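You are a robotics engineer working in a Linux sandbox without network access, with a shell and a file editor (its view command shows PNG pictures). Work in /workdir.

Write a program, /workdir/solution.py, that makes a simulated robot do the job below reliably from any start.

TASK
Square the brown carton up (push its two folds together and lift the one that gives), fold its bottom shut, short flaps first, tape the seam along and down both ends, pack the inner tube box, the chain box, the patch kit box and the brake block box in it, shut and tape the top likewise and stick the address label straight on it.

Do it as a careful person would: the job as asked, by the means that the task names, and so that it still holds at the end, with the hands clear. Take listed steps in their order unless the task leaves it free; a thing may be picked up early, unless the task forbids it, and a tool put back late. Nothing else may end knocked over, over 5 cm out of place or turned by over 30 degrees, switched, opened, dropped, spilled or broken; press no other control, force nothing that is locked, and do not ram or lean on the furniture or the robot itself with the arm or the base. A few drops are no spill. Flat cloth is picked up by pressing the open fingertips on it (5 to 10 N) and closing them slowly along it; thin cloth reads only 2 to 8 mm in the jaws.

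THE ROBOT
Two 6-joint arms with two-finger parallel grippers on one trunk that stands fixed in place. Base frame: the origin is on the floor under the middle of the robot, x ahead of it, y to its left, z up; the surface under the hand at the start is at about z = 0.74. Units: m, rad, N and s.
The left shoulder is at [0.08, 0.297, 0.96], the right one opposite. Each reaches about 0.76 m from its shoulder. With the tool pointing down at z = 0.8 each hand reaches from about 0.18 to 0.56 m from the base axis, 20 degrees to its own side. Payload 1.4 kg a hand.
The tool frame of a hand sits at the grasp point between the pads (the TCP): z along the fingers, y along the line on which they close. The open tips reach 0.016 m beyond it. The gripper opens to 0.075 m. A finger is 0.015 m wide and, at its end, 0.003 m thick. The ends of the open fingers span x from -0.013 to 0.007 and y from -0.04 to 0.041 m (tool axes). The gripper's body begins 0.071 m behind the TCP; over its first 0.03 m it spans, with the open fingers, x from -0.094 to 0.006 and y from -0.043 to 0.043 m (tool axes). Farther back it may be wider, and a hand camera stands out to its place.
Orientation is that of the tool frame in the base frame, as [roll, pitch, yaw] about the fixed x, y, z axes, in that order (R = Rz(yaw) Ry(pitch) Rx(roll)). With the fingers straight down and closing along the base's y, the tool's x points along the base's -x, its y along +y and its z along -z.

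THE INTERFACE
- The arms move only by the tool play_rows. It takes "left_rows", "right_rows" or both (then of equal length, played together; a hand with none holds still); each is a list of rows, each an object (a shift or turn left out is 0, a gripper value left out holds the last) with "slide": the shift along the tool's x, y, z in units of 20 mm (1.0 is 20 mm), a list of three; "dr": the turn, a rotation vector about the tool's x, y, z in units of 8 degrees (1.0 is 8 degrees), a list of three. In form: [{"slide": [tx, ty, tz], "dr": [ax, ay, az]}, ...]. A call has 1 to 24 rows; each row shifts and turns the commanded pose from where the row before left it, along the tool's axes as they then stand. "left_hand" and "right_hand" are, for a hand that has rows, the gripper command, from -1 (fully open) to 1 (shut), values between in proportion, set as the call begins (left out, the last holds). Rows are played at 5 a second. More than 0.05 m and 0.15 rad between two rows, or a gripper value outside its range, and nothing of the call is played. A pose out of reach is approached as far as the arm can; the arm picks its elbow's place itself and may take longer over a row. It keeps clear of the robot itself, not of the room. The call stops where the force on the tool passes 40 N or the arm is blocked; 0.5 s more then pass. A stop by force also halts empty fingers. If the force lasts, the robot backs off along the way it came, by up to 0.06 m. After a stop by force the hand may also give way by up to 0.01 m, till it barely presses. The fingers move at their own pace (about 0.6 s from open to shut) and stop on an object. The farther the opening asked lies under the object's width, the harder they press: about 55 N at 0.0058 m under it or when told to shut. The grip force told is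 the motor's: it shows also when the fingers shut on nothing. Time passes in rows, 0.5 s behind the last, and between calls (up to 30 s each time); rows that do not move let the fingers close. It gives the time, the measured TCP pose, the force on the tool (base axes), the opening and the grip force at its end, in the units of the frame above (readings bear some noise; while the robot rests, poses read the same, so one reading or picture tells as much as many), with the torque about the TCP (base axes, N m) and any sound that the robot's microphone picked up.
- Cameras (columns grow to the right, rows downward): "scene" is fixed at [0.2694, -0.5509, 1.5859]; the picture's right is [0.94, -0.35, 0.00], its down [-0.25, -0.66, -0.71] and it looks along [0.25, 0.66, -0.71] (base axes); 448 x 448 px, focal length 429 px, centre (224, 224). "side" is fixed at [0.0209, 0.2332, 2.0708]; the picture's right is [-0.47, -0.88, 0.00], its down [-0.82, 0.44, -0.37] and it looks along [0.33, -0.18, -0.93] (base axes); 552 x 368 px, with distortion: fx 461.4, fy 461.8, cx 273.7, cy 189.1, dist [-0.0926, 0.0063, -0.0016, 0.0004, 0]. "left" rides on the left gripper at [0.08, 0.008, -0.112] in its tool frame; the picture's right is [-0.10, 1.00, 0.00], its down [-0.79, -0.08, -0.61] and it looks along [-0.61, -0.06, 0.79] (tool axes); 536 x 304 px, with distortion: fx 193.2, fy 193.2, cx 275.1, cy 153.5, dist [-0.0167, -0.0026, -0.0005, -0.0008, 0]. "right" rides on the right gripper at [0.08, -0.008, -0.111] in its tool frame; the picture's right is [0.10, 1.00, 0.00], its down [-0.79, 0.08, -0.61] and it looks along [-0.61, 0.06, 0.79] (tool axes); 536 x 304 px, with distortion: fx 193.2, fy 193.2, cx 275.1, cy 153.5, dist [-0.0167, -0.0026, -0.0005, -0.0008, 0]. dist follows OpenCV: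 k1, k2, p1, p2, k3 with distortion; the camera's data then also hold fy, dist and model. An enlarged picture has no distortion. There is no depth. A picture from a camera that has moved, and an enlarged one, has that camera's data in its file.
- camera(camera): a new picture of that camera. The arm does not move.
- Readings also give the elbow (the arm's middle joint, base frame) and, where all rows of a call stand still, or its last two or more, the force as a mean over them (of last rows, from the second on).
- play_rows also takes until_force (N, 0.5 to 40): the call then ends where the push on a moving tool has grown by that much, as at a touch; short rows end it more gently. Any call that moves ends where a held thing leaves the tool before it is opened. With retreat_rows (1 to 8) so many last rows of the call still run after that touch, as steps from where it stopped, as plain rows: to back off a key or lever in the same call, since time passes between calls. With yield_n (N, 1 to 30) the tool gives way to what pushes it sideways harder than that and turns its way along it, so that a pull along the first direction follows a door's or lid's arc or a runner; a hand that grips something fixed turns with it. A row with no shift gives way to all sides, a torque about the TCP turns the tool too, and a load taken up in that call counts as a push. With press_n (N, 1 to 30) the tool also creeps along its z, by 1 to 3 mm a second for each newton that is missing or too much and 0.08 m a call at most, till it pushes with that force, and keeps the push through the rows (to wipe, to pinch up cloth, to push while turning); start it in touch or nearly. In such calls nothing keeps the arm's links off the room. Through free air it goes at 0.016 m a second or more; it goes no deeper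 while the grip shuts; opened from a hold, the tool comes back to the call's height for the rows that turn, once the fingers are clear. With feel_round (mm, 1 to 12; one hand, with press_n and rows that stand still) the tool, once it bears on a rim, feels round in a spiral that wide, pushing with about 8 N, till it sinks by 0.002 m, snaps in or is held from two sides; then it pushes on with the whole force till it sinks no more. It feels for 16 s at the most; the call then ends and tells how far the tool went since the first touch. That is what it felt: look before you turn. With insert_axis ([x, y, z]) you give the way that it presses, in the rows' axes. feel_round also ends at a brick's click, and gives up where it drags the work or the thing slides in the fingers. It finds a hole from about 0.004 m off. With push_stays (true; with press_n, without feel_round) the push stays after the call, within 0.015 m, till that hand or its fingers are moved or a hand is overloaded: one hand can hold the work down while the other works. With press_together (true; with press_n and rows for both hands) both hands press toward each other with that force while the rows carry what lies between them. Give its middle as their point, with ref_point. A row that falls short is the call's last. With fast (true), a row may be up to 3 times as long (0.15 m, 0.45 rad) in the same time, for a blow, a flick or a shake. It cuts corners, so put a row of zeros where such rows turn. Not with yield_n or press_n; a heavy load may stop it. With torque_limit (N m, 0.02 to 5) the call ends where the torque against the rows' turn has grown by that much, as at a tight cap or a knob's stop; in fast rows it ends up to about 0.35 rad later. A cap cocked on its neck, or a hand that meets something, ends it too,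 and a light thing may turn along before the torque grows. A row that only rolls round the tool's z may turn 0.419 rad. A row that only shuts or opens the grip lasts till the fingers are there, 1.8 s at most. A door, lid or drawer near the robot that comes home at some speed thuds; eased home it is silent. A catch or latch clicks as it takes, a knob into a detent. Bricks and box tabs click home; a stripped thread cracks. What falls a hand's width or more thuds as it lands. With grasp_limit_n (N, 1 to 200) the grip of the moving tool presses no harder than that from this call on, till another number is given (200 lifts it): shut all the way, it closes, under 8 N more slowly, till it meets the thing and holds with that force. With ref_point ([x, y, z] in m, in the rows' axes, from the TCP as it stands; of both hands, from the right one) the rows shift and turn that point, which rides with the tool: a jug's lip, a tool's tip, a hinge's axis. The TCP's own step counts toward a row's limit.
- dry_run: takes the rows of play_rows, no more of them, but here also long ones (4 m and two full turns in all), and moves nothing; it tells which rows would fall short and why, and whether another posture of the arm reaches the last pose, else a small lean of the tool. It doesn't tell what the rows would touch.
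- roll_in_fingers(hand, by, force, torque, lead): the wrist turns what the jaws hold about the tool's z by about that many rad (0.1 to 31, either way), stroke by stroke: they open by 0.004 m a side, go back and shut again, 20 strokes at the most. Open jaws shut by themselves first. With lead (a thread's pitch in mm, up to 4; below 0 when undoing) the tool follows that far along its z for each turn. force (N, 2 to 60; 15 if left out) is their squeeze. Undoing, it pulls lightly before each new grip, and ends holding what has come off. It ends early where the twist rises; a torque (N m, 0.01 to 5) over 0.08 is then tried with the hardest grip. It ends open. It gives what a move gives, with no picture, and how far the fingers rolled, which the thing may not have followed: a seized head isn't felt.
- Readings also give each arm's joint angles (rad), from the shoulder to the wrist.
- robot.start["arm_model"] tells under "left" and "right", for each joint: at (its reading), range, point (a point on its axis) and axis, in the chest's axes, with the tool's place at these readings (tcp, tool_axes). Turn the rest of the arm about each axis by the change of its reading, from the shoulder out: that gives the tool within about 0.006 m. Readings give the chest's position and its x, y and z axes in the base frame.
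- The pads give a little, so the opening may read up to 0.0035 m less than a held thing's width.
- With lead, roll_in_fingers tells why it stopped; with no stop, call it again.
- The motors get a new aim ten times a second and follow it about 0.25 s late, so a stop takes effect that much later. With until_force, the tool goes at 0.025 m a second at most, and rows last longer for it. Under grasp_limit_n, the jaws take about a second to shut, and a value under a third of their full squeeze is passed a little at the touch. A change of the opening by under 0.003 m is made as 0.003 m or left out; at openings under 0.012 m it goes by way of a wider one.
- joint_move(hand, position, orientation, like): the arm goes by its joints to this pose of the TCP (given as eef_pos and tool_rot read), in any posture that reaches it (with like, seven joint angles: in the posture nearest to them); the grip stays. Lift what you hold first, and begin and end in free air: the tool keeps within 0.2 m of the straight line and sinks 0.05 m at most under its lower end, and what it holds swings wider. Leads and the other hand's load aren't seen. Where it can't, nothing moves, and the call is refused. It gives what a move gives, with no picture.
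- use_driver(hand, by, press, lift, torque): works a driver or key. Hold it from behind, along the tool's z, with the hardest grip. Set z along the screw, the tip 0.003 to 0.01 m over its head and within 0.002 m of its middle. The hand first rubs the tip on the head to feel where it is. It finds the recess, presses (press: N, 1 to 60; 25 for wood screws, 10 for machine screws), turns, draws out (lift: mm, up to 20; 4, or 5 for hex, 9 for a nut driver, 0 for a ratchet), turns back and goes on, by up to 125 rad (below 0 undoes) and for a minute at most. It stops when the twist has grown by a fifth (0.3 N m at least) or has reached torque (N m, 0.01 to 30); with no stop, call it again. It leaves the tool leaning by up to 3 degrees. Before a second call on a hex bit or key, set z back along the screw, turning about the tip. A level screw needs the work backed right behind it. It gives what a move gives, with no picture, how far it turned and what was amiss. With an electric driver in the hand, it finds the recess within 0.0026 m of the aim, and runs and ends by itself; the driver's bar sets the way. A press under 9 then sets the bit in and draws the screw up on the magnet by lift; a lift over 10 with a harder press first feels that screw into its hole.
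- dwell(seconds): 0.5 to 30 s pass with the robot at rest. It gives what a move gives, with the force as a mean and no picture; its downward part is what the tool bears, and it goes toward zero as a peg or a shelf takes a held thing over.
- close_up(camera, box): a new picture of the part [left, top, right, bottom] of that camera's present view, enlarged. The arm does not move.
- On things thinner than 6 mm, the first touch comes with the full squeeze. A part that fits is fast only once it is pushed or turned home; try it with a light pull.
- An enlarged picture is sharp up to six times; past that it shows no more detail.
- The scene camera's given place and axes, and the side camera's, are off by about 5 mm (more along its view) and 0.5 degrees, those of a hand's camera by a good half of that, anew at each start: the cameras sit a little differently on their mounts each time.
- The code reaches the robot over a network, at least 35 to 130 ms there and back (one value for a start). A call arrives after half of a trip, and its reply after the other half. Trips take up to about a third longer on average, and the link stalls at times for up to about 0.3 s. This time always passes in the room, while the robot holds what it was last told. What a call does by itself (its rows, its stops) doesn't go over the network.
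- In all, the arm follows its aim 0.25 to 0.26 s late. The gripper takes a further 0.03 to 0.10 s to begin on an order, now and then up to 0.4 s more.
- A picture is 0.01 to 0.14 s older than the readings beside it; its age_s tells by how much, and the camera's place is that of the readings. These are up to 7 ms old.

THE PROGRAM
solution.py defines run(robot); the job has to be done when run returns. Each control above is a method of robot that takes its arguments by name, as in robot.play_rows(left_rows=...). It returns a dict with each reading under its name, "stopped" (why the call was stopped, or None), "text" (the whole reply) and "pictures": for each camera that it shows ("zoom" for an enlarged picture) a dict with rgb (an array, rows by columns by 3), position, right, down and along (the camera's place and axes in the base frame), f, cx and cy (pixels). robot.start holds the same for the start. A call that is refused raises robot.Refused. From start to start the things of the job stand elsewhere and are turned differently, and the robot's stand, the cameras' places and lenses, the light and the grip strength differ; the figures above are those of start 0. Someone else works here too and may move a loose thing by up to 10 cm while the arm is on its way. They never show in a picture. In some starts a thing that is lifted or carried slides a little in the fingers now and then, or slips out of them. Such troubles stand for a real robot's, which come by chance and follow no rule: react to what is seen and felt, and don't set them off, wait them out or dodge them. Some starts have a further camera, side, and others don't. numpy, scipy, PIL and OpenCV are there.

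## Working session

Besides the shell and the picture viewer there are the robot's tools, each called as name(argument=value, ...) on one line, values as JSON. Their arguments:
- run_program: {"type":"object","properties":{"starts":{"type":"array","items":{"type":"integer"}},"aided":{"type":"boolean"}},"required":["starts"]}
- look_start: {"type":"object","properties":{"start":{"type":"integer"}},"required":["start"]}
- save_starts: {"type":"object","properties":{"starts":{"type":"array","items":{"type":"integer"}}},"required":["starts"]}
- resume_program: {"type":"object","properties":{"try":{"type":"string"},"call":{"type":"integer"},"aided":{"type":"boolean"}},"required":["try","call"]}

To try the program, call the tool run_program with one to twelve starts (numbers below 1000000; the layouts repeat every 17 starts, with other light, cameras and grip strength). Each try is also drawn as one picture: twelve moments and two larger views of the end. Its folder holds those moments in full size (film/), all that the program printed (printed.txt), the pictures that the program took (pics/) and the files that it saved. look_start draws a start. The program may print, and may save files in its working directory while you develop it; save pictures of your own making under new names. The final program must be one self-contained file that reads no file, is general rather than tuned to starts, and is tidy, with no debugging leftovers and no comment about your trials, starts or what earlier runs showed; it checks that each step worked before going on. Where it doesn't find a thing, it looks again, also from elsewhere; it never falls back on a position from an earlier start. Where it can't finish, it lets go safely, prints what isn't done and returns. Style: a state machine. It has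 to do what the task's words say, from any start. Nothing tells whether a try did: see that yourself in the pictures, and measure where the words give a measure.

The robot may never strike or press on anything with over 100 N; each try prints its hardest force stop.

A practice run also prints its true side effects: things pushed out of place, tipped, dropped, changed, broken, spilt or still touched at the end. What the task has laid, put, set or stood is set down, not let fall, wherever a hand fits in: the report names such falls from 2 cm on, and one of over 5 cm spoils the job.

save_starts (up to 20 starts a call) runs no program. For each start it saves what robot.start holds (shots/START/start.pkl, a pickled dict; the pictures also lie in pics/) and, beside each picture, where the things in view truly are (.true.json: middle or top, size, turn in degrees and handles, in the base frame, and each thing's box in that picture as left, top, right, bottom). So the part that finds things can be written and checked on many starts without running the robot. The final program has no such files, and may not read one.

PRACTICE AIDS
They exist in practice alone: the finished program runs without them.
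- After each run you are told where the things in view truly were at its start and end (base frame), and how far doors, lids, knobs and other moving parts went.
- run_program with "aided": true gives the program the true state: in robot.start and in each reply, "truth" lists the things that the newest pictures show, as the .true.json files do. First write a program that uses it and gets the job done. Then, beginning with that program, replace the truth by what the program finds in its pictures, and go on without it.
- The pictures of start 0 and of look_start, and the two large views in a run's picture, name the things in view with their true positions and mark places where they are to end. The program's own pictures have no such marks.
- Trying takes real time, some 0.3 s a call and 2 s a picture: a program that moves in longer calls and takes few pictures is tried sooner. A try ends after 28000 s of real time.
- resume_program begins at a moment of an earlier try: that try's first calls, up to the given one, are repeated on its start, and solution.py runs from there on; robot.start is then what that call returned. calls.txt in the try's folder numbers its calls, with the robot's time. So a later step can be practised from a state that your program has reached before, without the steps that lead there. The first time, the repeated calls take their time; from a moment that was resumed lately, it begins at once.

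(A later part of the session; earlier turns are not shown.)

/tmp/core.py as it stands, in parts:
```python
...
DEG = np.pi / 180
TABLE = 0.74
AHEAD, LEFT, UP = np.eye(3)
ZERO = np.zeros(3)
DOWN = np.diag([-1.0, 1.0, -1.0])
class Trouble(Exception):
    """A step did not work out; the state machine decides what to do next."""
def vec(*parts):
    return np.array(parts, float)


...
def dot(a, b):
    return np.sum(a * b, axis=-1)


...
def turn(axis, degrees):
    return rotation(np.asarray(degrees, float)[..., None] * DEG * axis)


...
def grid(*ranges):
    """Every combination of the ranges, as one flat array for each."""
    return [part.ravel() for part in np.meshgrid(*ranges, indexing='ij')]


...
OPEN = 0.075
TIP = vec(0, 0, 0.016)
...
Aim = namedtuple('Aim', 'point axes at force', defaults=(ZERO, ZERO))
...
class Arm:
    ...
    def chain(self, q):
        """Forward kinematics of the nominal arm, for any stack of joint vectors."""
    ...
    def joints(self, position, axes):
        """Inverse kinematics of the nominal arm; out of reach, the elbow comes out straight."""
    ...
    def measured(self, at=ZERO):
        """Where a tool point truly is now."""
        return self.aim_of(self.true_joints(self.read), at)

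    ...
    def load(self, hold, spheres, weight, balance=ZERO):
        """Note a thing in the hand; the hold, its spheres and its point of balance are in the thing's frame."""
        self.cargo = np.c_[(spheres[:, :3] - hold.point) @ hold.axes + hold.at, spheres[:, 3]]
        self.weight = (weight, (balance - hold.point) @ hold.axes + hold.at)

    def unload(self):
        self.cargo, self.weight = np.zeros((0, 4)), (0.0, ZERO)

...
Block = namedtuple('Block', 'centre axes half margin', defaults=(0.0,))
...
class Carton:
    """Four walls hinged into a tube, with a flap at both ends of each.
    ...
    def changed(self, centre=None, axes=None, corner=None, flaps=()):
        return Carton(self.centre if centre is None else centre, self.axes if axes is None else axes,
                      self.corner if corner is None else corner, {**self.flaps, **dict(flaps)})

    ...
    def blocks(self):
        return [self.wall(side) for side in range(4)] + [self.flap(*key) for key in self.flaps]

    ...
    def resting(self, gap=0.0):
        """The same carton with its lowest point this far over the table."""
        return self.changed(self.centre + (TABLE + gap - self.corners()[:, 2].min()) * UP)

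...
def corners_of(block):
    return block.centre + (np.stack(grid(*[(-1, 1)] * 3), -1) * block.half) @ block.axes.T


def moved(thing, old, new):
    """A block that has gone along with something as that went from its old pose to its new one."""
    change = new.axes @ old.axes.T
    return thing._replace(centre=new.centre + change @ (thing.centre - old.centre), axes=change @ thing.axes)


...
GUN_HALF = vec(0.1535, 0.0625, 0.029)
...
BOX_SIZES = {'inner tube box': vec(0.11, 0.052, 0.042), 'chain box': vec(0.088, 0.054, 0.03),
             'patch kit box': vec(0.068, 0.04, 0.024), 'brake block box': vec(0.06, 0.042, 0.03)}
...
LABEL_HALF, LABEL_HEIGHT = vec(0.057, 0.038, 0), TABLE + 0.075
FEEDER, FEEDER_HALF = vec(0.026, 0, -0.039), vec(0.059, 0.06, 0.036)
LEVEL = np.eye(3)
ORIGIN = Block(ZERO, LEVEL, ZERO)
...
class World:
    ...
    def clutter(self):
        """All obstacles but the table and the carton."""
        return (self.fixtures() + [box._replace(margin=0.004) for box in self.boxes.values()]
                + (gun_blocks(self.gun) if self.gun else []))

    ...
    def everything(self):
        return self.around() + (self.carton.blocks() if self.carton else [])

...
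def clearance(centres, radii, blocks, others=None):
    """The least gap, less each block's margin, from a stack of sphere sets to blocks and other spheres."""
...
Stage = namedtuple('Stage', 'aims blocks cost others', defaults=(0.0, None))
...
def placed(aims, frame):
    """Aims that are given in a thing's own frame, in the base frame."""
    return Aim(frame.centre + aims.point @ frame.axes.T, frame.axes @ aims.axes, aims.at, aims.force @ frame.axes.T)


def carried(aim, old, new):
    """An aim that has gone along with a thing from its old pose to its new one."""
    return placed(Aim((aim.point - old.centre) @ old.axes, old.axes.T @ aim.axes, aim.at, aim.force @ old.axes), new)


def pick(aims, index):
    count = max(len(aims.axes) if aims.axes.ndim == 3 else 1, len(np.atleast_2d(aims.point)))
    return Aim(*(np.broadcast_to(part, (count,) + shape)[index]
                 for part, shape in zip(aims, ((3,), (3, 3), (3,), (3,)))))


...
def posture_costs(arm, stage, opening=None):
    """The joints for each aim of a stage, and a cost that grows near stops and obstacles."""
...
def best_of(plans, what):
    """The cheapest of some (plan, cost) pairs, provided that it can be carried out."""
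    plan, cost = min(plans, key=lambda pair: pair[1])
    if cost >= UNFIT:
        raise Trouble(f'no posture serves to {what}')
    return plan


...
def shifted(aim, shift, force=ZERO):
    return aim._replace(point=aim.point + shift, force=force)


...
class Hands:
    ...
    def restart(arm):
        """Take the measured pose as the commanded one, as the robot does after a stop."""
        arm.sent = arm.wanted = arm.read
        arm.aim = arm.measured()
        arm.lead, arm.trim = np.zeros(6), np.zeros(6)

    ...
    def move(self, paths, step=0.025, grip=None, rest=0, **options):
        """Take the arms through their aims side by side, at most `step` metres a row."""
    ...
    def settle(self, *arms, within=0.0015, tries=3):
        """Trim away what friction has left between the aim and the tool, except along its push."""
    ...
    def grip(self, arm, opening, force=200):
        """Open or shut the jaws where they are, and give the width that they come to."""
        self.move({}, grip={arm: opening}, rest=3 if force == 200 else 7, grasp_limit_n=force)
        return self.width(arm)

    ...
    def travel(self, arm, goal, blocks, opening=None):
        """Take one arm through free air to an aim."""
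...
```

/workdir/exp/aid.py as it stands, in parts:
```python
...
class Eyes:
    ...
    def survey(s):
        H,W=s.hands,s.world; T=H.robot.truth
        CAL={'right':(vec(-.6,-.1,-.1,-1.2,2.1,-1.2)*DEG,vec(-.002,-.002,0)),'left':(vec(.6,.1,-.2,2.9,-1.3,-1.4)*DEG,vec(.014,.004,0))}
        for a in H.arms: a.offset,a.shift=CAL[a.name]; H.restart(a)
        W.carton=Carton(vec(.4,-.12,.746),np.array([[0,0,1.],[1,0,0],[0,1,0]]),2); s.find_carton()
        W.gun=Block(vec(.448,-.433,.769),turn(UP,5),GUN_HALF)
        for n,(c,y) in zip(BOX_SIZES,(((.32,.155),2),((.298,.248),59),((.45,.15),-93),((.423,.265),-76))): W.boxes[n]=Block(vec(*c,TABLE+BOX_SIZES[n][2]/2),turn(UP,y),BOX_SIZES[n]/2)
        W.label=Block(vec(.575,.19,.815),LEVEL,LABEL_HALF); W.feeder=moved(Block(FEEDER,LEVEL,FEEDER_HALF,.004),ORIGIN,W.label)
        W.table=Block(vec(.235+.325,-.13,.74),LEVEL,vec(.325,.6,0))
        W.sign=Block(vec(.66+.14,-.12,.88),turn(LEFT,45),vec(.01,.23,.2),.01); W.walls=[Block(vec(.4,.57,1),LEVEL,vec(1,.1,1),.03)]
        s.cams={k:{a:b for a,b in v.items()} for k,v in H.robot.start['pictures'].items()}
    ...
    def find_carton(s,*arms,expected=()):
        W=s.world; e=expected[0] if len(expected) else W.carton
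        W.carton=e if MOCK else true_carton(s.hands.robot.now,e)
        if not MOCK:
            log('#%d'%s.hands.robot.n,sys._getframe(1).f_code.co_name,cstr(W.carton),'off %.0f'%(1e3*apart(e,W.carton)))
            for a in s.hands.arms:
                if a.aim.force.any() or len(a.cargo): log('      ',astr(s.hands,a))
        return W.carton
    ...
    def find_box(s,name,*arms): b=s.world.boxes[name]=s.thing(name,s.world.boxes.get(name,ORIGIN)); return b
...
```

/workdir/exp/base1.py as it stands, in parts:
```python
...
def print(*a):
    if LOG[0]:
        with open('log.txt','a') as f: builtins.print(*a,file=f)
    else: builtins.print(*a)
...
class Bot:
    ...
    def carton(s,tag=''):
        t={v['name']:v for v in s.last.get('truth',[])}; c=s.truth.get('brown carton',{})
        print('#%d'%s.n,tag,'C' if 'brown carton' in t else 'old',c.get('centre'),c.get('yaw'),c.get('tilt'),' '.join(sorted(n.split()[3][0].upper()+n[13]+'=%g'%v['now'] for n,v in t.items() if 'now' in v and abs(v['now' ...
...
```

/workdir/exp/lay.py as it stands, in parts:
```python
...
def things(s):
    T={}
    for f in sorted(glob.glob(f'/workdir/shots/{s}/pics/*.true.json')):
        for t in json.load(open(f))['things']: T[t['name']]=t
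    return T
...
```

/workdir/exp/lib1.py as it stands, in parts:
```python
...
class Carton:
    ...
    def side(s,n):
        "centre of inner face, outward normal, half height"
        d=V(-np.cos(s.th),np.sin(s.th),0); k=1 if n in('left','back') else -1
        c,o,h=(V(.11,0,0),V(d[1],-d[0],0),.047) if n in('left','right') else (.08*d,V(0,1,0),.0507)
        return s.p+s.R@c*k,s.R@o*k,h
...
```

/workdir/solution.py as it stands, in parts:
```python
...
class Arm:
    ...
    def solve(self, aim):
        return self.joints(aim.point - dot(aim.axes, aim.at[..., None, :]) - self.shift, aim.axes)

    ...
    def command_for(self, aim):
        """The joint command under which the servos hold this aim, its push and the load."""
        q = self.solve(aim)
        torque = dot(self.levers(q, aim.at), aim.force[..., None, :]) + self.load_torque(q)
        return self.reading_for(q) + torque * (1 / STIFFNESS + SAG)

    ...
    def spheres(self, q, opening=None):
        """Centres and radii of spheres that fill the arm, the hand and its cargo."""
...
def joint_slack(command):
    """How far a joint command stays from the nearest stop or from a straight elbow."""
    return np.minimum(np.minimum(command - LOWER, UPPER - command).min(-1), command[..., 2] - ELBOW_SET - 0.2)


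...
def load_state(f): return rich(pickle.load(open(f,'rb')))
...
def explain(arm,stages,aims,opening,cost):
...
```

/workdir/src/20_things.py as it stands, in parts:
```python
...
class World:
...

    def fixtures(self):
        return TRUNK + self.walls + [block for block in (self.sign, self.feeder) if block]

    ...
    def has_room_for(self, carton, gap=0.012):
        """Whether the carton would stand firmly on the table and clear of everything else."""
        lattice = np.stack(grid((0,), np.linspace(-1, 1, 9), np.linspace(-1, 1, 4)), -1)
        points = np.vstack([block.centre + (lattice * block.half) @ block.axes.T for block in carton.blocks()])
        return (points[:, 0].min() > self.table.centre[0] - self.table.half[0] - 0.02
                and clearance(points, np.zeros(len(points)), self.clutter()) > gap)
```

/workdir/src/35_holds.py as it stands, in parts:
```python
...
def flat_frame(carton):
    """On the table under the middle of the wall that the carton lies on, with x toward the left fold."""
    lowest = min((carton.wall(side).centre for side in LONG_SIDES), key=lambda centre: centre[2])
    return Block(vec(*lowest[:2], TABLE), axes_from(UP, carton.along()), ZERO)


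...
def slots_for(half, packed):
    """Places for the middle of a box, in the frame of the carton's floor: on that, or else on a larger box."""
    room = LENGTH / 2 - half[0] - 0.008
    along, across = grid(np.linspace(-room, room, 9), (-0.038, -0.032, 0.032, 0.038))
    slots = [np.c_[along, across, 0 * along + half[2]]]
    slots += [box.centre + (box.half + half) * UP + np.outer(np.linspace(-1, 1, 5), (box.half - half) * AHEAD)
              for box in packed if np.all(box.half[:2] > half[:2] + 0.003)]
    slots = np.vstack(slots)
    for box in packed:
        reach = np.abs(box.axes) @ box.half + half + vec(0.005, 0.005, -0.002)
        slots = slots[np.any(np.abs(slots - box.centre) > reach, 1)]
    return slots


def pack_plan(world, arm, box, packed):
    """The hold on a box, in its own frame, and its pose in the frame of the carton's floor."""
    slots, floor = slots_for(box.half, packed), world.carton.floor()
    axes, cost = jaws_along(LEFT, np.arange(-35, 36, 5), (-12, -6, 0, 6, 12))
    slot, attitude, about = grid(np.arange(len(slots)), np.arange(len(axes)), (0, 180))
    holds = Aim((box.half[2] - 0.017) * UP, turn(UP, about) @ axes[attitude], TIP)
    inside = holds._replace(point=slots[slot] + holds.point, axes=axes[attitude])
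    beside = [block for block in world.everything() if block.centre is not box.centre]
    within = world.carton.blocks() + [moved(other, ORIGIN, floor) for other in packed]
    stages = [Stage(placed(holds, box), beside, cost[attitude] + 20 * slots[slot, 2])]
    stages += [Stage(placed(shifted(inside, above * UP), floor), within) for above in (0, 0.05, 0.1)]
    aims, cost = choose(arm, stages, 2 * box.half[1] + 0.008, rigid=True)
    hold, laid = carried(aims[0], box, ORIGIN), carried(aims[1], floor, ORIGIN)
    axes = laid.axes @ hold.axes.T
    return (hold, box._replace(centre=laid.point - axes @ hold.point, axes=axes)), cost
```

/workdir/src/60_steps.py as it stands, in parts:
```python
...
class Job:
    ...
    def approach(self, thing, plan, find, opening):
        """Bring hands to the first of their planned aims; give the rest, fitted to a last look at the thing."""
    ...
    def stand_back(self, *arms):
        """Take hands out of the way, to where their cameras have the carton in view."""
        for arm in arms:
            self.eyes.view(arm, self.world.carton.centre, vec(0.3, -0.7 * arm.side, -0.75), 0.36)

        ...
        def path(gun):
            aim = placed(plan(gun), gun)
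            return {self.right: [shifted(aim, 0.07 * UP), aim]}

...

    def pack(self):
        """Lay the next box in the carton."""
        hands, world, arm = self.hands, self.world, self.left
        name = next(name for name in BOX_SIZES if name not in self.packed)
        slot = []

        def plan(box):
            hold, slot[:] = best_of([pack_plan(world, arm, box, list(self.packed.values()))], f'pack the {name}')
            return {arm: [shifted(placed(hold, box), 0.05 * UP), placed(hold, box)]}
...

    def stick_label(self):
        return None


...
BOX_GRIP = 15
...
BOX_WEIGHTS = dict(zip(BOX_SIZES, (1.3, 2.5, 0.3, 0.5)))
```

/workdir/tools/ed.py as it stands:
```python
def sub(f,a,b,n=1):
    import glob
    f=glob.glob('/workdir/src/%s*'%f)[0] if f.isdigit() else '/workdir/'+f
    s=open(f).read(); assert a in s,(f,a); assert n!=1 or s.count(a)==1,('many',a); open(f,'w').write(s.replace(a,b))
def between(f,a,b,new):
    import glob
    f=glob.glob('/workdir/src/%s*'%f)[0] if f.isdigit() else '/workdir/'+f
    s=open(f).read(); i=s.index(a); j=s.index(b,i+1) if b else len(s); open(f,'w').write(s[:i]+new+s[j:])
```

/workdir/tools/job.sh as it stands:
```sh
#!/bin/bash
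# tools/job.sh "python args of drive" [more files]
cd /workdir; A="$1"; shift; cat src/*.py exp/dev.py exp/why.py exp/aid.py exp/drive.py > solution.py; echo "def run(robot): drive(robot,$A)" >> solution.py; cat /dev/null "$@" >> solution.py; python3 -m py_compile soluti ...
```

View /workdir/view/a.png

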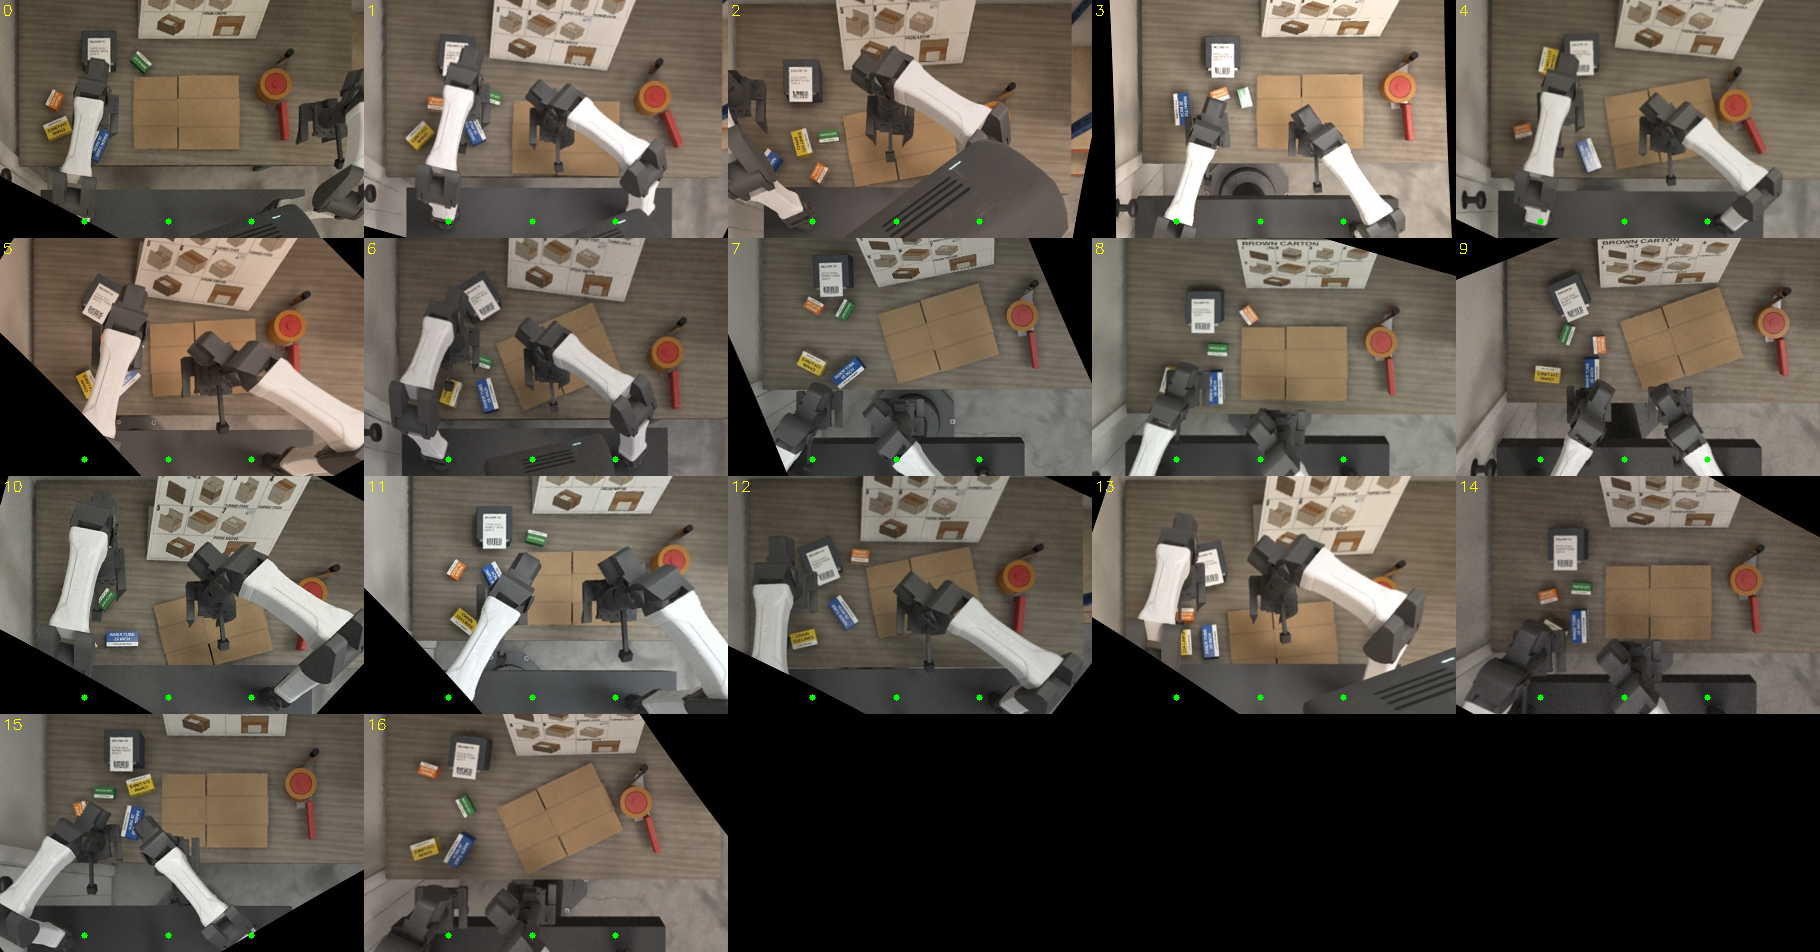

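```bash
cd /workdir; export OMP_NUM_THREADS=1; python3 - <<'EOF'
import sys,json; sys.path.insert(0,'exp')
from lay import *
R={0:(.257,.71,.71,-.2,.50,-.38,5),1:(.225,.646,.604,-.06,.467,-.445,5),2:(.18,.604,.629,-.045,.40,-.37,15),3:(.268,.72,.72,-.22,.5,-.51,5),4:(.207,.68,.636,-.175,.445,-.42,17),5:(.214,.664,.6,-.19,.5,-.445,0),6:(.214,.668,.62,-.12,.405,-.49,0),7:(.307,.68,.757,-.135,.535,-.465,8),8:(.236,.67,.67,-.16,.448,-.433,5),9:(.26,.675,.675,-.13,.51,-.545,5),10:(.14,.557,.54,-.134,.405,-.51,-15),11:(.264,.718,.718,-.22,.51,-.515,5),12:(.164,.654,.63,-.066,.455,-.445,-8),13:(.1,.564,.575,-.19,.405,-.45,0),14:(.236,.67,.67,-.16,.448,-.433,5),15:(.32,.771,.771,-.21,.567,-.49,5),16:(.26,.7,.7,-.16,.5,-.39,17)}
O={}
for s in range(17):
    T=things(s); g=lambda n:(*T[n]['centre'][:2],T[n]['yaw'])
    O[s]=dict(carton={7:(.484,-.08,-74),15:(.507,-.09,-90)}.get(s) or g('brown carton'),boxes=[g(n) for n in('inner tube box','chain box','patch kit box','brake block box')],label=g('address label'),edge=R[s][0],sign=R[s][1:4],gun=R[s][4:])
json.dump(O,open('exp/layouts.json','w'))
EOF
cd tools; python3 - <<'EOF'
from ed import *
between('exp/aid.py',"        W.carton=Carton(vec(.4,-.12,.746)","        s.cams=","""        import json,os; n=int(os.environ.get('LAY',14)); L=json.load(open('/workdir/exp/layouts.json'))[str(n%17)]
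        if n!=14:
            rg=np.random.default_rng(n)
            for a in H.arms:
                a.offset=rg.normal(0,1,6)*vec(.8,.5,.6,3,1.6,3)*DEG; q=a.joints(vec(.4,.2*a.side,.85),DOWN); a.shift=ZERO; a.shift=a.chain(q).position-a.chain(q+a.offset).position; H.restart(a)
        x,y,u=L['carton']; c=Carton(ZERO,turn(UP,u+90)@np.array([[0,0,1.],[1,0,0],[0,1,0]]),2).resting(); W.carton=c.changed(c.centre+vec(x,y,TABLE)-flat_frame(c).centre); s.find_carton()
        W.gun=Block(vec(*L['gun'][:2],.769),turn(UP,L['gun'][2]),GUN_HALF)
        for n,b in zip(BOX_SIZES,L['boxes']): W.boxes[n]=Block(vec(*b[:2],TABLE+BOX_SIZES[n][2]/2),turn(UP,b[2]),BOX_SIZES[n]/2)
        W.label=Block(vec(*L['label'][:2],.815),turn(UP,L['label'][2]+90),LABEL_HALF); W.feeder=moved(Block(FEEDER,LEVEL,FEEDER_HALF,.004),ORIGIN,W.label)
        W.table=Block(vec(L['edge']+.325,y-.09,.74),LEVEL,vec(.325,.6,0)); a,b,m=L['sign']; A=turn(UP,-np.arcsin((a-b)/.42)/DEG)@turn(LEFT,45)
        W.sign=Block(vec((a+b)/2,m,TABLE)+.15*A[:,2],A,vec(.005,.21,.15),.01); W.walls=[Block(vec(.4,y+.61,1),LEVEL,vec(1,.1,1),.03)]
""")
between('35',"def pack_plan(",None,'''def box_holds(box):
    """Holds on a box, in its own frame, with the camera on either side."""
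    lean, along, about = grid(np.arange(-35, 36, 5), (-0.01, 0, 0.01), (0, 180))
    return Aim(np.outer(along, AHEAD) + (box.half[2] - 0.018) * UP, turn(UP, about) @ turn(LEFT, lean) @ DOWN, TIP)


def hold_costs(world, arm, box, poses):
    """The cost of each hold on a box that lies on the table in these poses."""
    holds, beside = box_holds(box), [block for block in world.everything() if block.centre is not box.centre]
    return 40 * np.abs(holds.point[:, 0]) + sum(
        posture_costs(arm, Stage(placed(holds, pose), beside), jaws_for(box))[1] for pose in poses)


def jaws_for(box):
    return min(OPEN, 2 * box.half[1] + 0.024)


def slot_costs(world, arm, box, packed):
    """For each hold, the best pose of the box in the frame of the carton's floor, and its cost."""
    holds, slots, floor = box_holds(box), slots_for(box.half, packed), world.carton.floor()
    index, slot, tilt = grid(np.arange(0, len(holds.axes), 2), np.arange(len(slots)), (0, 6, 12))
    axes = turn(AHEAD, tilt * np.sign(slots[slot, 1])) @ turn(UP, 180)
    centres = slots[slot] + np.outer(np.abs(axes[:, 2]) @ box.half - box.half[2], UP)
    inside = Aim(centres + dot(axes, holds.point[index, None]), axes @ holds.axes[index], TIP)
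    within = [block._replace(margin=-0.005) for block in world.carton.blocks() + [moved(b, ORIGIN, floor) for b in packed]]
    costs = 0.03 * tilt + 20 * centres[:, 2] + 2 * np.max([posture_costs(
        arm, Stage(placed(shifted(inside, above * UP), floor), within), 2 * box.half[1] + 0.008)[1]
        for above in (0, 0.05, 0.1)], 0)
    best = np.arange(0, len(costs), 3 * len(slots)) + costs.reshape(-1, 3 * len(slots)).argmin(1)
    return ([box._replace(centre=centres[i], axes=axes[i] @ turn(UP, about)) for i in best for about in (0, 180)],
            np.repeat(costs[best], 2))


def pack_plan(world, arm, box, packed):
    """The hold on a box and its pose in the carton; or, where no hold serves for both, a better place on the table."""
    poses, inside = slot_costs(world, arm, box, packed)
    here = hold_costs(world, arm, box, [box])
    best = np.argmin(here + inside)
    plans = [((pick(box_holds(box), best), poses[best], None), (here + inside)[best])]
    others = [block for block in world.everything()[1:] if block.centre is not box.centre]
    for x, y, course in zip(*grid((0.3, 0.35, 0.4, 0.45), (0.15, 0.2, 0.25, 0.3), range(0, 360, 45))):
        pose = box._replace(centre=vec(x, y, box.centre[2]), axes=turn(UP, course))
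        if plans[0][1] > 12 and x > world.table_edge() + 0.06 and clearance(corners_of(pose), 0, others) > 0.025:
            there = hold_costs(world, arm, box, [pose])
            best = np.argmin(here + there)
            plans.append(((pick(box_holds(box), best), None, pose), 6 + (here + there)[best] + np.min(there + inside)))
    return min(plans, key=lambda pair: pair[1])


''')
sub('20',"""        return (points[:, 0].min() > self.table.centre[0] - self.table.half[0] - 0.02
                and clearance(points, np.zeros(len(points)), self.clutter()) > gap)""","""        return points[:, 0].min() > self.table_edge() - 0.02 and clearance(points, 0, self.clutter()) > gap""")
sub('20',"    def fixtures(self):","""    def table_edge(self):
        return self.table.centre[0] - self.table.half[0]

    def fixtures(self):""")
sub('35',"np.linspace(-room, room, 9), (-0.038, -0.032, 0.032, 0.038))","np.linspace(-room, min(room, 0.02), 6), (-0.036, 0.036))")
sub('35',"np.outer(np.linspace(-1, 1, 5), (box.half - half) * AHEAD)","np.outer((-0.7, 0, 0.7), (box.half - half) * AHEAD)")
between('60',"    def pack(self):","    def stick_label",'''    def take_box(self, name):
        """Grip a box and lift it; give the hold on it, and its planned pose in the carton or else on the table."""
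        hands, world, arm = self.hands, self.world, self.left
        goals = []

        def plan(box):
            hold, *goals[:] = best_of([pack_plan(world, arm, box, list(self.packed.values()))], f'pack the {name}')
            return {arm: [shifted(placed(hold, box), 0.05 * UP), placed(hold, box)]}

        way, = self.approach(world.boxes[name], plan, lambda *arms: self.eyes.find_box(name, *arms),
                             jaws_for(world.boxes[name]))
        hands.move({arm: way}, step=0.012)
        hands.settle(arm)
        box = world.boxes[name]
        if abs(hands.grip(arm, 0, BOX_GRIP) - 2 * box.half[1]) > 0.006:
            raise Trouble(f'the jaws missed the {name}')
        hold = carried(arm.measured(TIP), world.boxes.pop(name), ORIGIN)
        hold = hold._replace(point=hold.point * vec(1, 0, 1))
        arm.load(hold, np.c_[corners_of(ORIGIN._replace(half=box.half - 0.008)), np.full(8, 0.012)], BOX_WEIGHTS[name])
        hands.move({arm: shifted(arm.aim, 0.05 * UP)}, step=0.015)
        return hold, *goals

    def put_box(self, hold, goal, height):
        """Lower the held box to a pose, let go of it and draw the hand up to a height."""
        hands, arm, laid = self.hands, self.left, placed(hold, goal)
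        hands.move({arm: [shifted(laid, (arm.aim.point - laid.point) * UP), shifted(laid, 0.015 * UP)]}, step=0.015)
        hands.settle(arm)
        self.eyes.find_carton(arm)
        arm.unload()
        hands.move({arm: shifted(laid, ZERO, -UP)}, step=0.005)
        hands.grip(arm, 2 * goal.half[1] + 0.009)
        hands.move({arm: shifted(laid, (height - laid.point[2]) * UP)}, step=0.015)

    def pack(self):
        """Lay the next box in the carton."""
        hands, world, arm = self.hands, self.world, self.left
        name = next(name for name in BOX_SIZES if name not in self.packed)
        self.stand_back(self.right)
        hold, slot, place = self.take_box(name)
        if place:
            hands.travel(arm, shifted(placed(hold, place), 0.06 * UP), world.everything())
            self.put_box(hold, place, TABLE + 0.1)
            world.boxes[name] = place
            return self.pack
        hands.travel(arm, shifted(placed(placed(hold, slot), world.carton.floor()),
                                  (0.2 + slot.half[2] - slot.centre[2]) * UP), world.everything())
        hands.settle(arm)
        self.put_box(hold, moved(slot, ORIGIN, self.eyes.find_carton(arm, self.right).floor()), TABLE + 0.21)
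        self.packed[name] = slot._replace(axes=LEVEL, centre=slot.centre - (np.abs(slot.axes[2]) @ slot.half - slot.half[2]) * UP)
        self.eyes.find_box(name, arm)
        self.eyes.find_carton(arm)
        del world.boxes[name]
        return self.pack if len(self.packed) < len(BOX_SIZES) else self.fold_short_flaps

''')
EOF
cd ..; tools/job.sh "'/workdir/runs/079_start14/state145.pkl'"; python3 tools/mock.py runs/079_start14/state145.pkl
```

```text
=== #145 pack t=362 cpu=0 [ 0.397 -0.101  0.792] yaw 86/0 z [ 0. -0.  1.] th 88 B0=90 B1=90 B2=90 B3=90
=== #168 pack t=362 cpu=1 [ 0.397 -0.101  0.792] yaw 86/0 z [ 0. -0.  1.] th 88 B0=90 B1=90 B2=90 B3=90
TROUBLE
no posture serves to pack the chain box
#169
['pack:1412', 'take_box:1383', 'approach:1064', 'plan:1380', 'best_of:540']
l [ 0.427 -0.072  0.949] err [-6 10 -1] dq [-0.   0.4 -0.8  0.4  0.   0. ] F [-0.1  0.1  0. ] w 0.0000
r [ 0.401 -0.105  0.79 ] err [ 4 -4 -2] dq [ 0.  0. -0.  0. -0. -0.] F [-0.  0. -0.] w 0.0000
=== end #169
mock ok: 24 calls 117 rows ~40 s, cpu 1.0
```

```bash
cd /workdir; export OMP_NUM_THREADS=1; cat > /tmp/t1.py <<'EOF'
import sys; sys.path.insert(0,'/workdir')
from solution import *
d=load_state('/workdir/runs/079_start14/state145.pkl'); W=d['W']; arm=d['H'].left; packed=[]
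for n,box in W.boxes.items():
    poses,c=slot_costs(W,arm,box,packed); print(n); print(c[::2].reshape(-1,3).T.round(0)); i=c.argmin(); p=poses[i]; print(p.centre,p.axes[2]); print(hold_costs(W,arm,box,[box]).reshape(-1,3,2)[:,1].T.round())
    a=placed(placed(pick(box_holds(box),i),p),W.carton.floor()); explain(arm,[Stage(a,W.carton.blocks()+[moved(b,ORIGIN,W.carton.floor()) for b in packed])],[a],2*box.half[1]+.008,0) if 0 else None
    P,r=arm.spheres(arm.solve(a),2*box.half[1]+.008)
    for b in W.carton.blocks()+[moved(b,ORIGIN,W.carton.floor()) for b in packed]:
        g=clearance(P[:,None],r[:,None],[b])
        if g.min()<.003: print('   ',b.centre,g.argmin(),g.min().round(4))
    packed.append(p._replace(axes=LEVEL,centre=p.centre-(np.abs(p.axes[2])@p.half-p.half[2])*UP))
EOF
python3 /tmp/t1.py
```

```text
inner tube box
[[103. 103. 103.   3. 103. 103. 103. 237. 242. 242. 242. 242. 243. 245. 247.]
 [103. 103. 103.   3. 103.   3. 106. 242. 242. 242. 242. 242. 243. 245. 247.]
 [103. 103. 103.   3.   3. 106. 107. 242. 242. 242. 242. 242. 243. 245. 247.]]
[ 0.02  -0.036  0.026] [-0.     0.208  0.978]
[[ 56.  55.  53.  51.   0.   0.   0.   0.   0.   0.   0.   0.   0.   0.   1.]
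 [132. 131. 130. 129. 128. 127. 126. 125. 124. 123. 123. 122. 121. 121. 121.]]
    [ 0.479 -0.104  0.792] 5 0.0011
    [0.404 0.01  0.88 ] 35 -0.0045
    [ 0.479 -0.104  0.884] 8 -0.0044
chain box
[[104. 104. 104. 103. 103. 106. 106. 107. 242. 242. 242. 243. 245. 247. 250.]
 [104. 104. 104. 103. 103. 106. 106. 242. 242. 242. 242. 243. 245. 247. 250.]
 [104. 104. 104. 104. 103. 106. 106. 242. 242. 242. 242. 243. 245. 247. 250.]]
[0.004 0.036 0.02 ] [ 0.    -0.208  0.978]
[[  0.   0.   0.   0.   0.   0.   0.   0.   0.   0.   0.   0.   0.   0.   1.]
 [120. 119. 118.   1.   0.   0.   0.   1.  51.  52.  52.  53.  53.  55.  57.]]
    [ 0.315 -0.098  0.792] 19 -0.0054
    [0.404 0.01  0.88 ] 32 -0.0079
    [ 0.316 -0.098  0.884] 19 -0.0069
    [ 0.434 -0.083  0.768] 2 -0.0047
patch kit box
[[104. 103.   3.   3. 103. 104.   3. 242. 242. 242. 243. 243. 244. 246. 249.]
 [  3.   3. 103. 104. 104.   3. 239. 242. 242. 242. 243. 243. 244. 246. 249.]
 [104. 104. 103.   3.   3. 104. 242. 242. 242. 242. 243. 243. 244. 247. 249.]]
[0.011 0.036 0.046] [ 0.    -0.208  0.978]
[[  0.   0.   0.   0.   0.   0.   0.   0.   0.   1.  53.  59.  67.  65.  66.]
 [119. 118.  55.  53.   1.   0.   0.   0.   0.   0.   0.  51.  52.  53.  55.]]
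    [0.404 0.01  0.88 ] 30 -0.0039
    [ 0.316 -0.098  0.884] 19 -0.0017
brake block box
[[  2.   2. 103.   3. 103.   3.   2. 242. 242. 242. 242. 242. 242. 244. 247.]
 [  2. 103.   3.   3. 104.   3. 239. 242. 242. 242. 242. 242. 242. 244. 247.]
 [  3.   3. 103. 104.   3. 104. 242. 242. 242. 242. 242. 242. 242. 244. 247.]]
[-0.072 -0.036  0.019] [-0.     0.208  0.978]
[[  0.   0.   0.   0.   0.   0.   0.   0.   0.   0.   0.   0.   0.   1.  51.]
 [119. 119. 118.   1.   0.   0.   0.   0.   0.   0.   0.   0.   1.  53.  56.]]
    [ 0.479 -0.104  0.792] 8 -0.002
    [ 0.479 -0.104  0.884] 8 -0.0018
```

```bash
cd /workdir; export OMP_NUM_THREADS=1; cat > /tmp/t2.py <<'EOF'
import sys; sys.path.insert(0,'/workdir')
from solution import *
d=load_state('/workdir/runs/079_start14/state145.pkl'); W=d['W']; arm=d['H'].left; floor=W.carton.floor()
def table(box,slot,packed,depth=.016):
    off,lean=grid((-.02,-.01,0,.01,.02),np.arange(-40,1,4)); A=turn(UP,180)@turn(LEFT,lean)@DOWN
    P=slot+np.outer(off,AHEAD)+(box.half[2]-depth)*UP; B=W.carton.blocks()+[moved(b,ORIGIN,floor) for b in packed]; g=[]
    for up in(0,.03,.06,.1):
        a=placed(Aim(P+up*UP,A,TIP),floor); q=arm.solve(a); g.append(np.where(joint_slack(arm.command_for(a))>.03,clearance(*arm.spheres(q,2*box.half[1]+.005),B),-.099))
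    return (np.min(g,0)*1e3).round().astype(int).reshape(5,-1)
for S in([(.024,-.008,.021),(.014,-.008,.057),(-.07,.02,.012),(-.07,.02,.039)],[(-.046,-.008,.021),(-.046,-.008,.057),(.045,.02,.012),(.04,.02,.039)],[(.045,0,.021),(-.06,0,.015),(.02,0,.054),(-.055,0,.045)]):
  packed=[]
  for (n,box),s in zip(W.boxes.items(),S):
    print(n,s); print(table(box,vec(*s),packed)); packed.append(Block(vec(*s),LEVEL,box.half))
EOF
python3 /tmp/t2.py
```

```text
inner tube box (0.024, -0.008, 0.021)
[[-11  -5 -10  -5  -8  -6  -9 -99 -99 -99 -99]
 [-10  -7  -8  -6  -8  -5  -9 -99 -99 -99 -99]
 [-15 -10  -5 -10  -4 -10  -3 -11 -99 -99 -99]
 [-17 -10  -7  -7  -8  -6  -8  -5 -99 -99 -99]
 [-20 -12 -10  -4  -9  -5  -8  -6  -7 -99 -99]]
chain box (0.014, -0.008, 0.057)
[[ -9  -8  -6  -9  -5 -99 -99 -99 -99 -99 -99]
 [-11  -5 -10  -5  -8  -6 -99 -99 -99 -99 -99]
 [ -8  -7  -8  -6  -8  -5 -99 -99 -99 -99 -99]
 [ -6 -10  -5 -10  -4 -10  -3 -99 -99 -99 -99]
 [ -6  -9  -7  -7  -8  -6  -8 -99 -99 -99 -99]]
patch kit box (-0.07, 0.02, 0.012)
[[-14 -17 -13 -20 -99 -99 -99 -99 -99 -99 -99]
 [ -9  -7 -10 -13 -99 -99 -99 -99 -99 -99 -99]
 [-17 -13  -8  -6 -14 -99 -99 -99 -99 -99 -99]
 [-18 -15 -12 -10  -5 -99 -99 -99 -99 -99 -99]
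 [-28 -24 -21 -17 -13  -9 -99 -99 -99 -99 -99]]
brake block box (-0.07, 0.02, 0.039)
[[ -4 -11 -11 -99 -99 -99 -99 -99 -99 -99 -99]
 [ -1  -1  -9 -13 -99 -99 -99 -99 -99 -99 -99]
 [ -1  -1  -1  -6 -99 -99 -99 -99 -99 -99 -99]
 [ -4  -2  -1  -1 -99 -99 -99 -99 -99 -99 -99]
 [-13 -10  -9  -6  -4 -99 -99 -99 -99 -99 -99]]
inner tube box (-0.046, -0.008, 0.021)
[[  4   7   4 -99 -99 -99 -99 -99 -99 -99 -99]
 [ -6  -2   2   7 -99 -99 -99 -99 -99 -99 -99]
 [-16 -12  -8  -3 -99 -99 -99 -99 -99 -99 -99]
 [-15 -19 -18 -13  -7 -99 -99 -99 -99 -99 -99]
 [ -5  -9 -14 -19 -17 -99 -99 -99 -99 -99 -99]]
chain box (-0.046, -0.008, 0.057)
[[  4   7 -99 -99 -99 -99 -99 -99 -99 -99 -99]
 [ -6  -2   2 -99 -99 -99 -99 -99 -99 -99 -99]
 [-16 -12  -8 -99 -99 -99 -99 -99 -99 -99 -99]
 [-15 -19 -18 -13 -99 -99 -99 -99 -99 -99 -99]
 [ -5  -9 -14 -19 -99 -99 -99 -99 -99 -99 -99]]
patch kit box (0.045, 0.02, 0.012)
[[-28 -16  -6  -8  -6  -8  -9 -13 -16 -16 -99]
 [-31 -26 -13  -9  -6  -8  -6  -7  -7  -9 -99]
 [-22 -30 -22 -10 -10  -4 -10  -4  -9  -7 -11]
 [-32 -23 -25 -18  -7  -9  -4 -10  -3 -10 -11]
 [-27 -33 -23 -22 -14  -8  -7  -6  -9  -4 -11]]
brake block box (0.04, 0.02, 0.039)
[[ -6  -9  -6  -8  -6  -8  -6  -8  -8 -99 -99]
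 [ -9  -6 -10  -4 -11  -3 -10  -4  -9 -99 -99]
 [-17  -8  -8  -8  -6  -9  -5  -9  -4 -11 -99]
 [-27 -18  -8 -10  -5  -8  -7  -6  -8  -5 -99]
 [-32 -28 -18 -10 -10  -4  -9  -5  -8  -7  -6]]
inner tube box (0.045, 0, 0.021)
[[-16  -9  -6  -9  -5  -9  -5  -9 -99 -99 -99]
 [-17 -10  -6  -8  -6  -7  -7  -6  -8 -99 -99]
 [-22 -12  -9  -4 -10  -4  -9  -5  -8 -99 -99]
 [-32 -22 -13  -7  -6  -9  -4 -11  -4  -9 -99]
 [-28 -32 -23 -14  -7  -7  -8  -5  -9  -3 -10]]
chain box (-0.06, 0, 0.015)
[[  2  -2 -10 -99 -99 -99 -99 -99 -99 -99 -99]
 [  2   8   0  -7 -99 -99 -99 -99 -99 -99 -99]
 [ -2   1   6   3 -99 -99 -99 -99 -99 -99 -99]
 [-12  -9  -4   1   5 -99 -99 -99 -99 -99 -99]
 [-19 -19 -14  -9  -3 -99 -99 -99 -99 -99 -99]]
patch kit box (0.02, 0, 0.054)
[[ -7  -8  -8  -6  -9  -5 -99 -99 -99 -99 -99]
 [ -5 -11  -4 -10  -5  -9  -5 -99 -99 -99 -99]
 [ -7  -8  -7  -7  -7  -7  -7 -99 -99 -99 -99]
 [ -9  -5 -11  -4 -10  -4 -10  -4 -99 -99 -99]
 [-14  -7  -7  -8  -5  -9  -4 -10 -99 -99 -99]]
brake block box (-0.055, 0, 0.045)
[[ 11   3  -4 -99 -99 -99 -99 -99 -99 -99 -99]
 [  3   6   6 -99 -99 -99 -99 -99 -99 -99 -99]
 [ -7  -4   1   6 -99 -99 -99 -99 -99 -99 -99]
 [-17 -14  -9  -4 -99 -99 -99 -99 -99 -99 -99]
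 [-14 -18 -19 -14  -8 -99 -99 -99 -99 -99 -99]]
```

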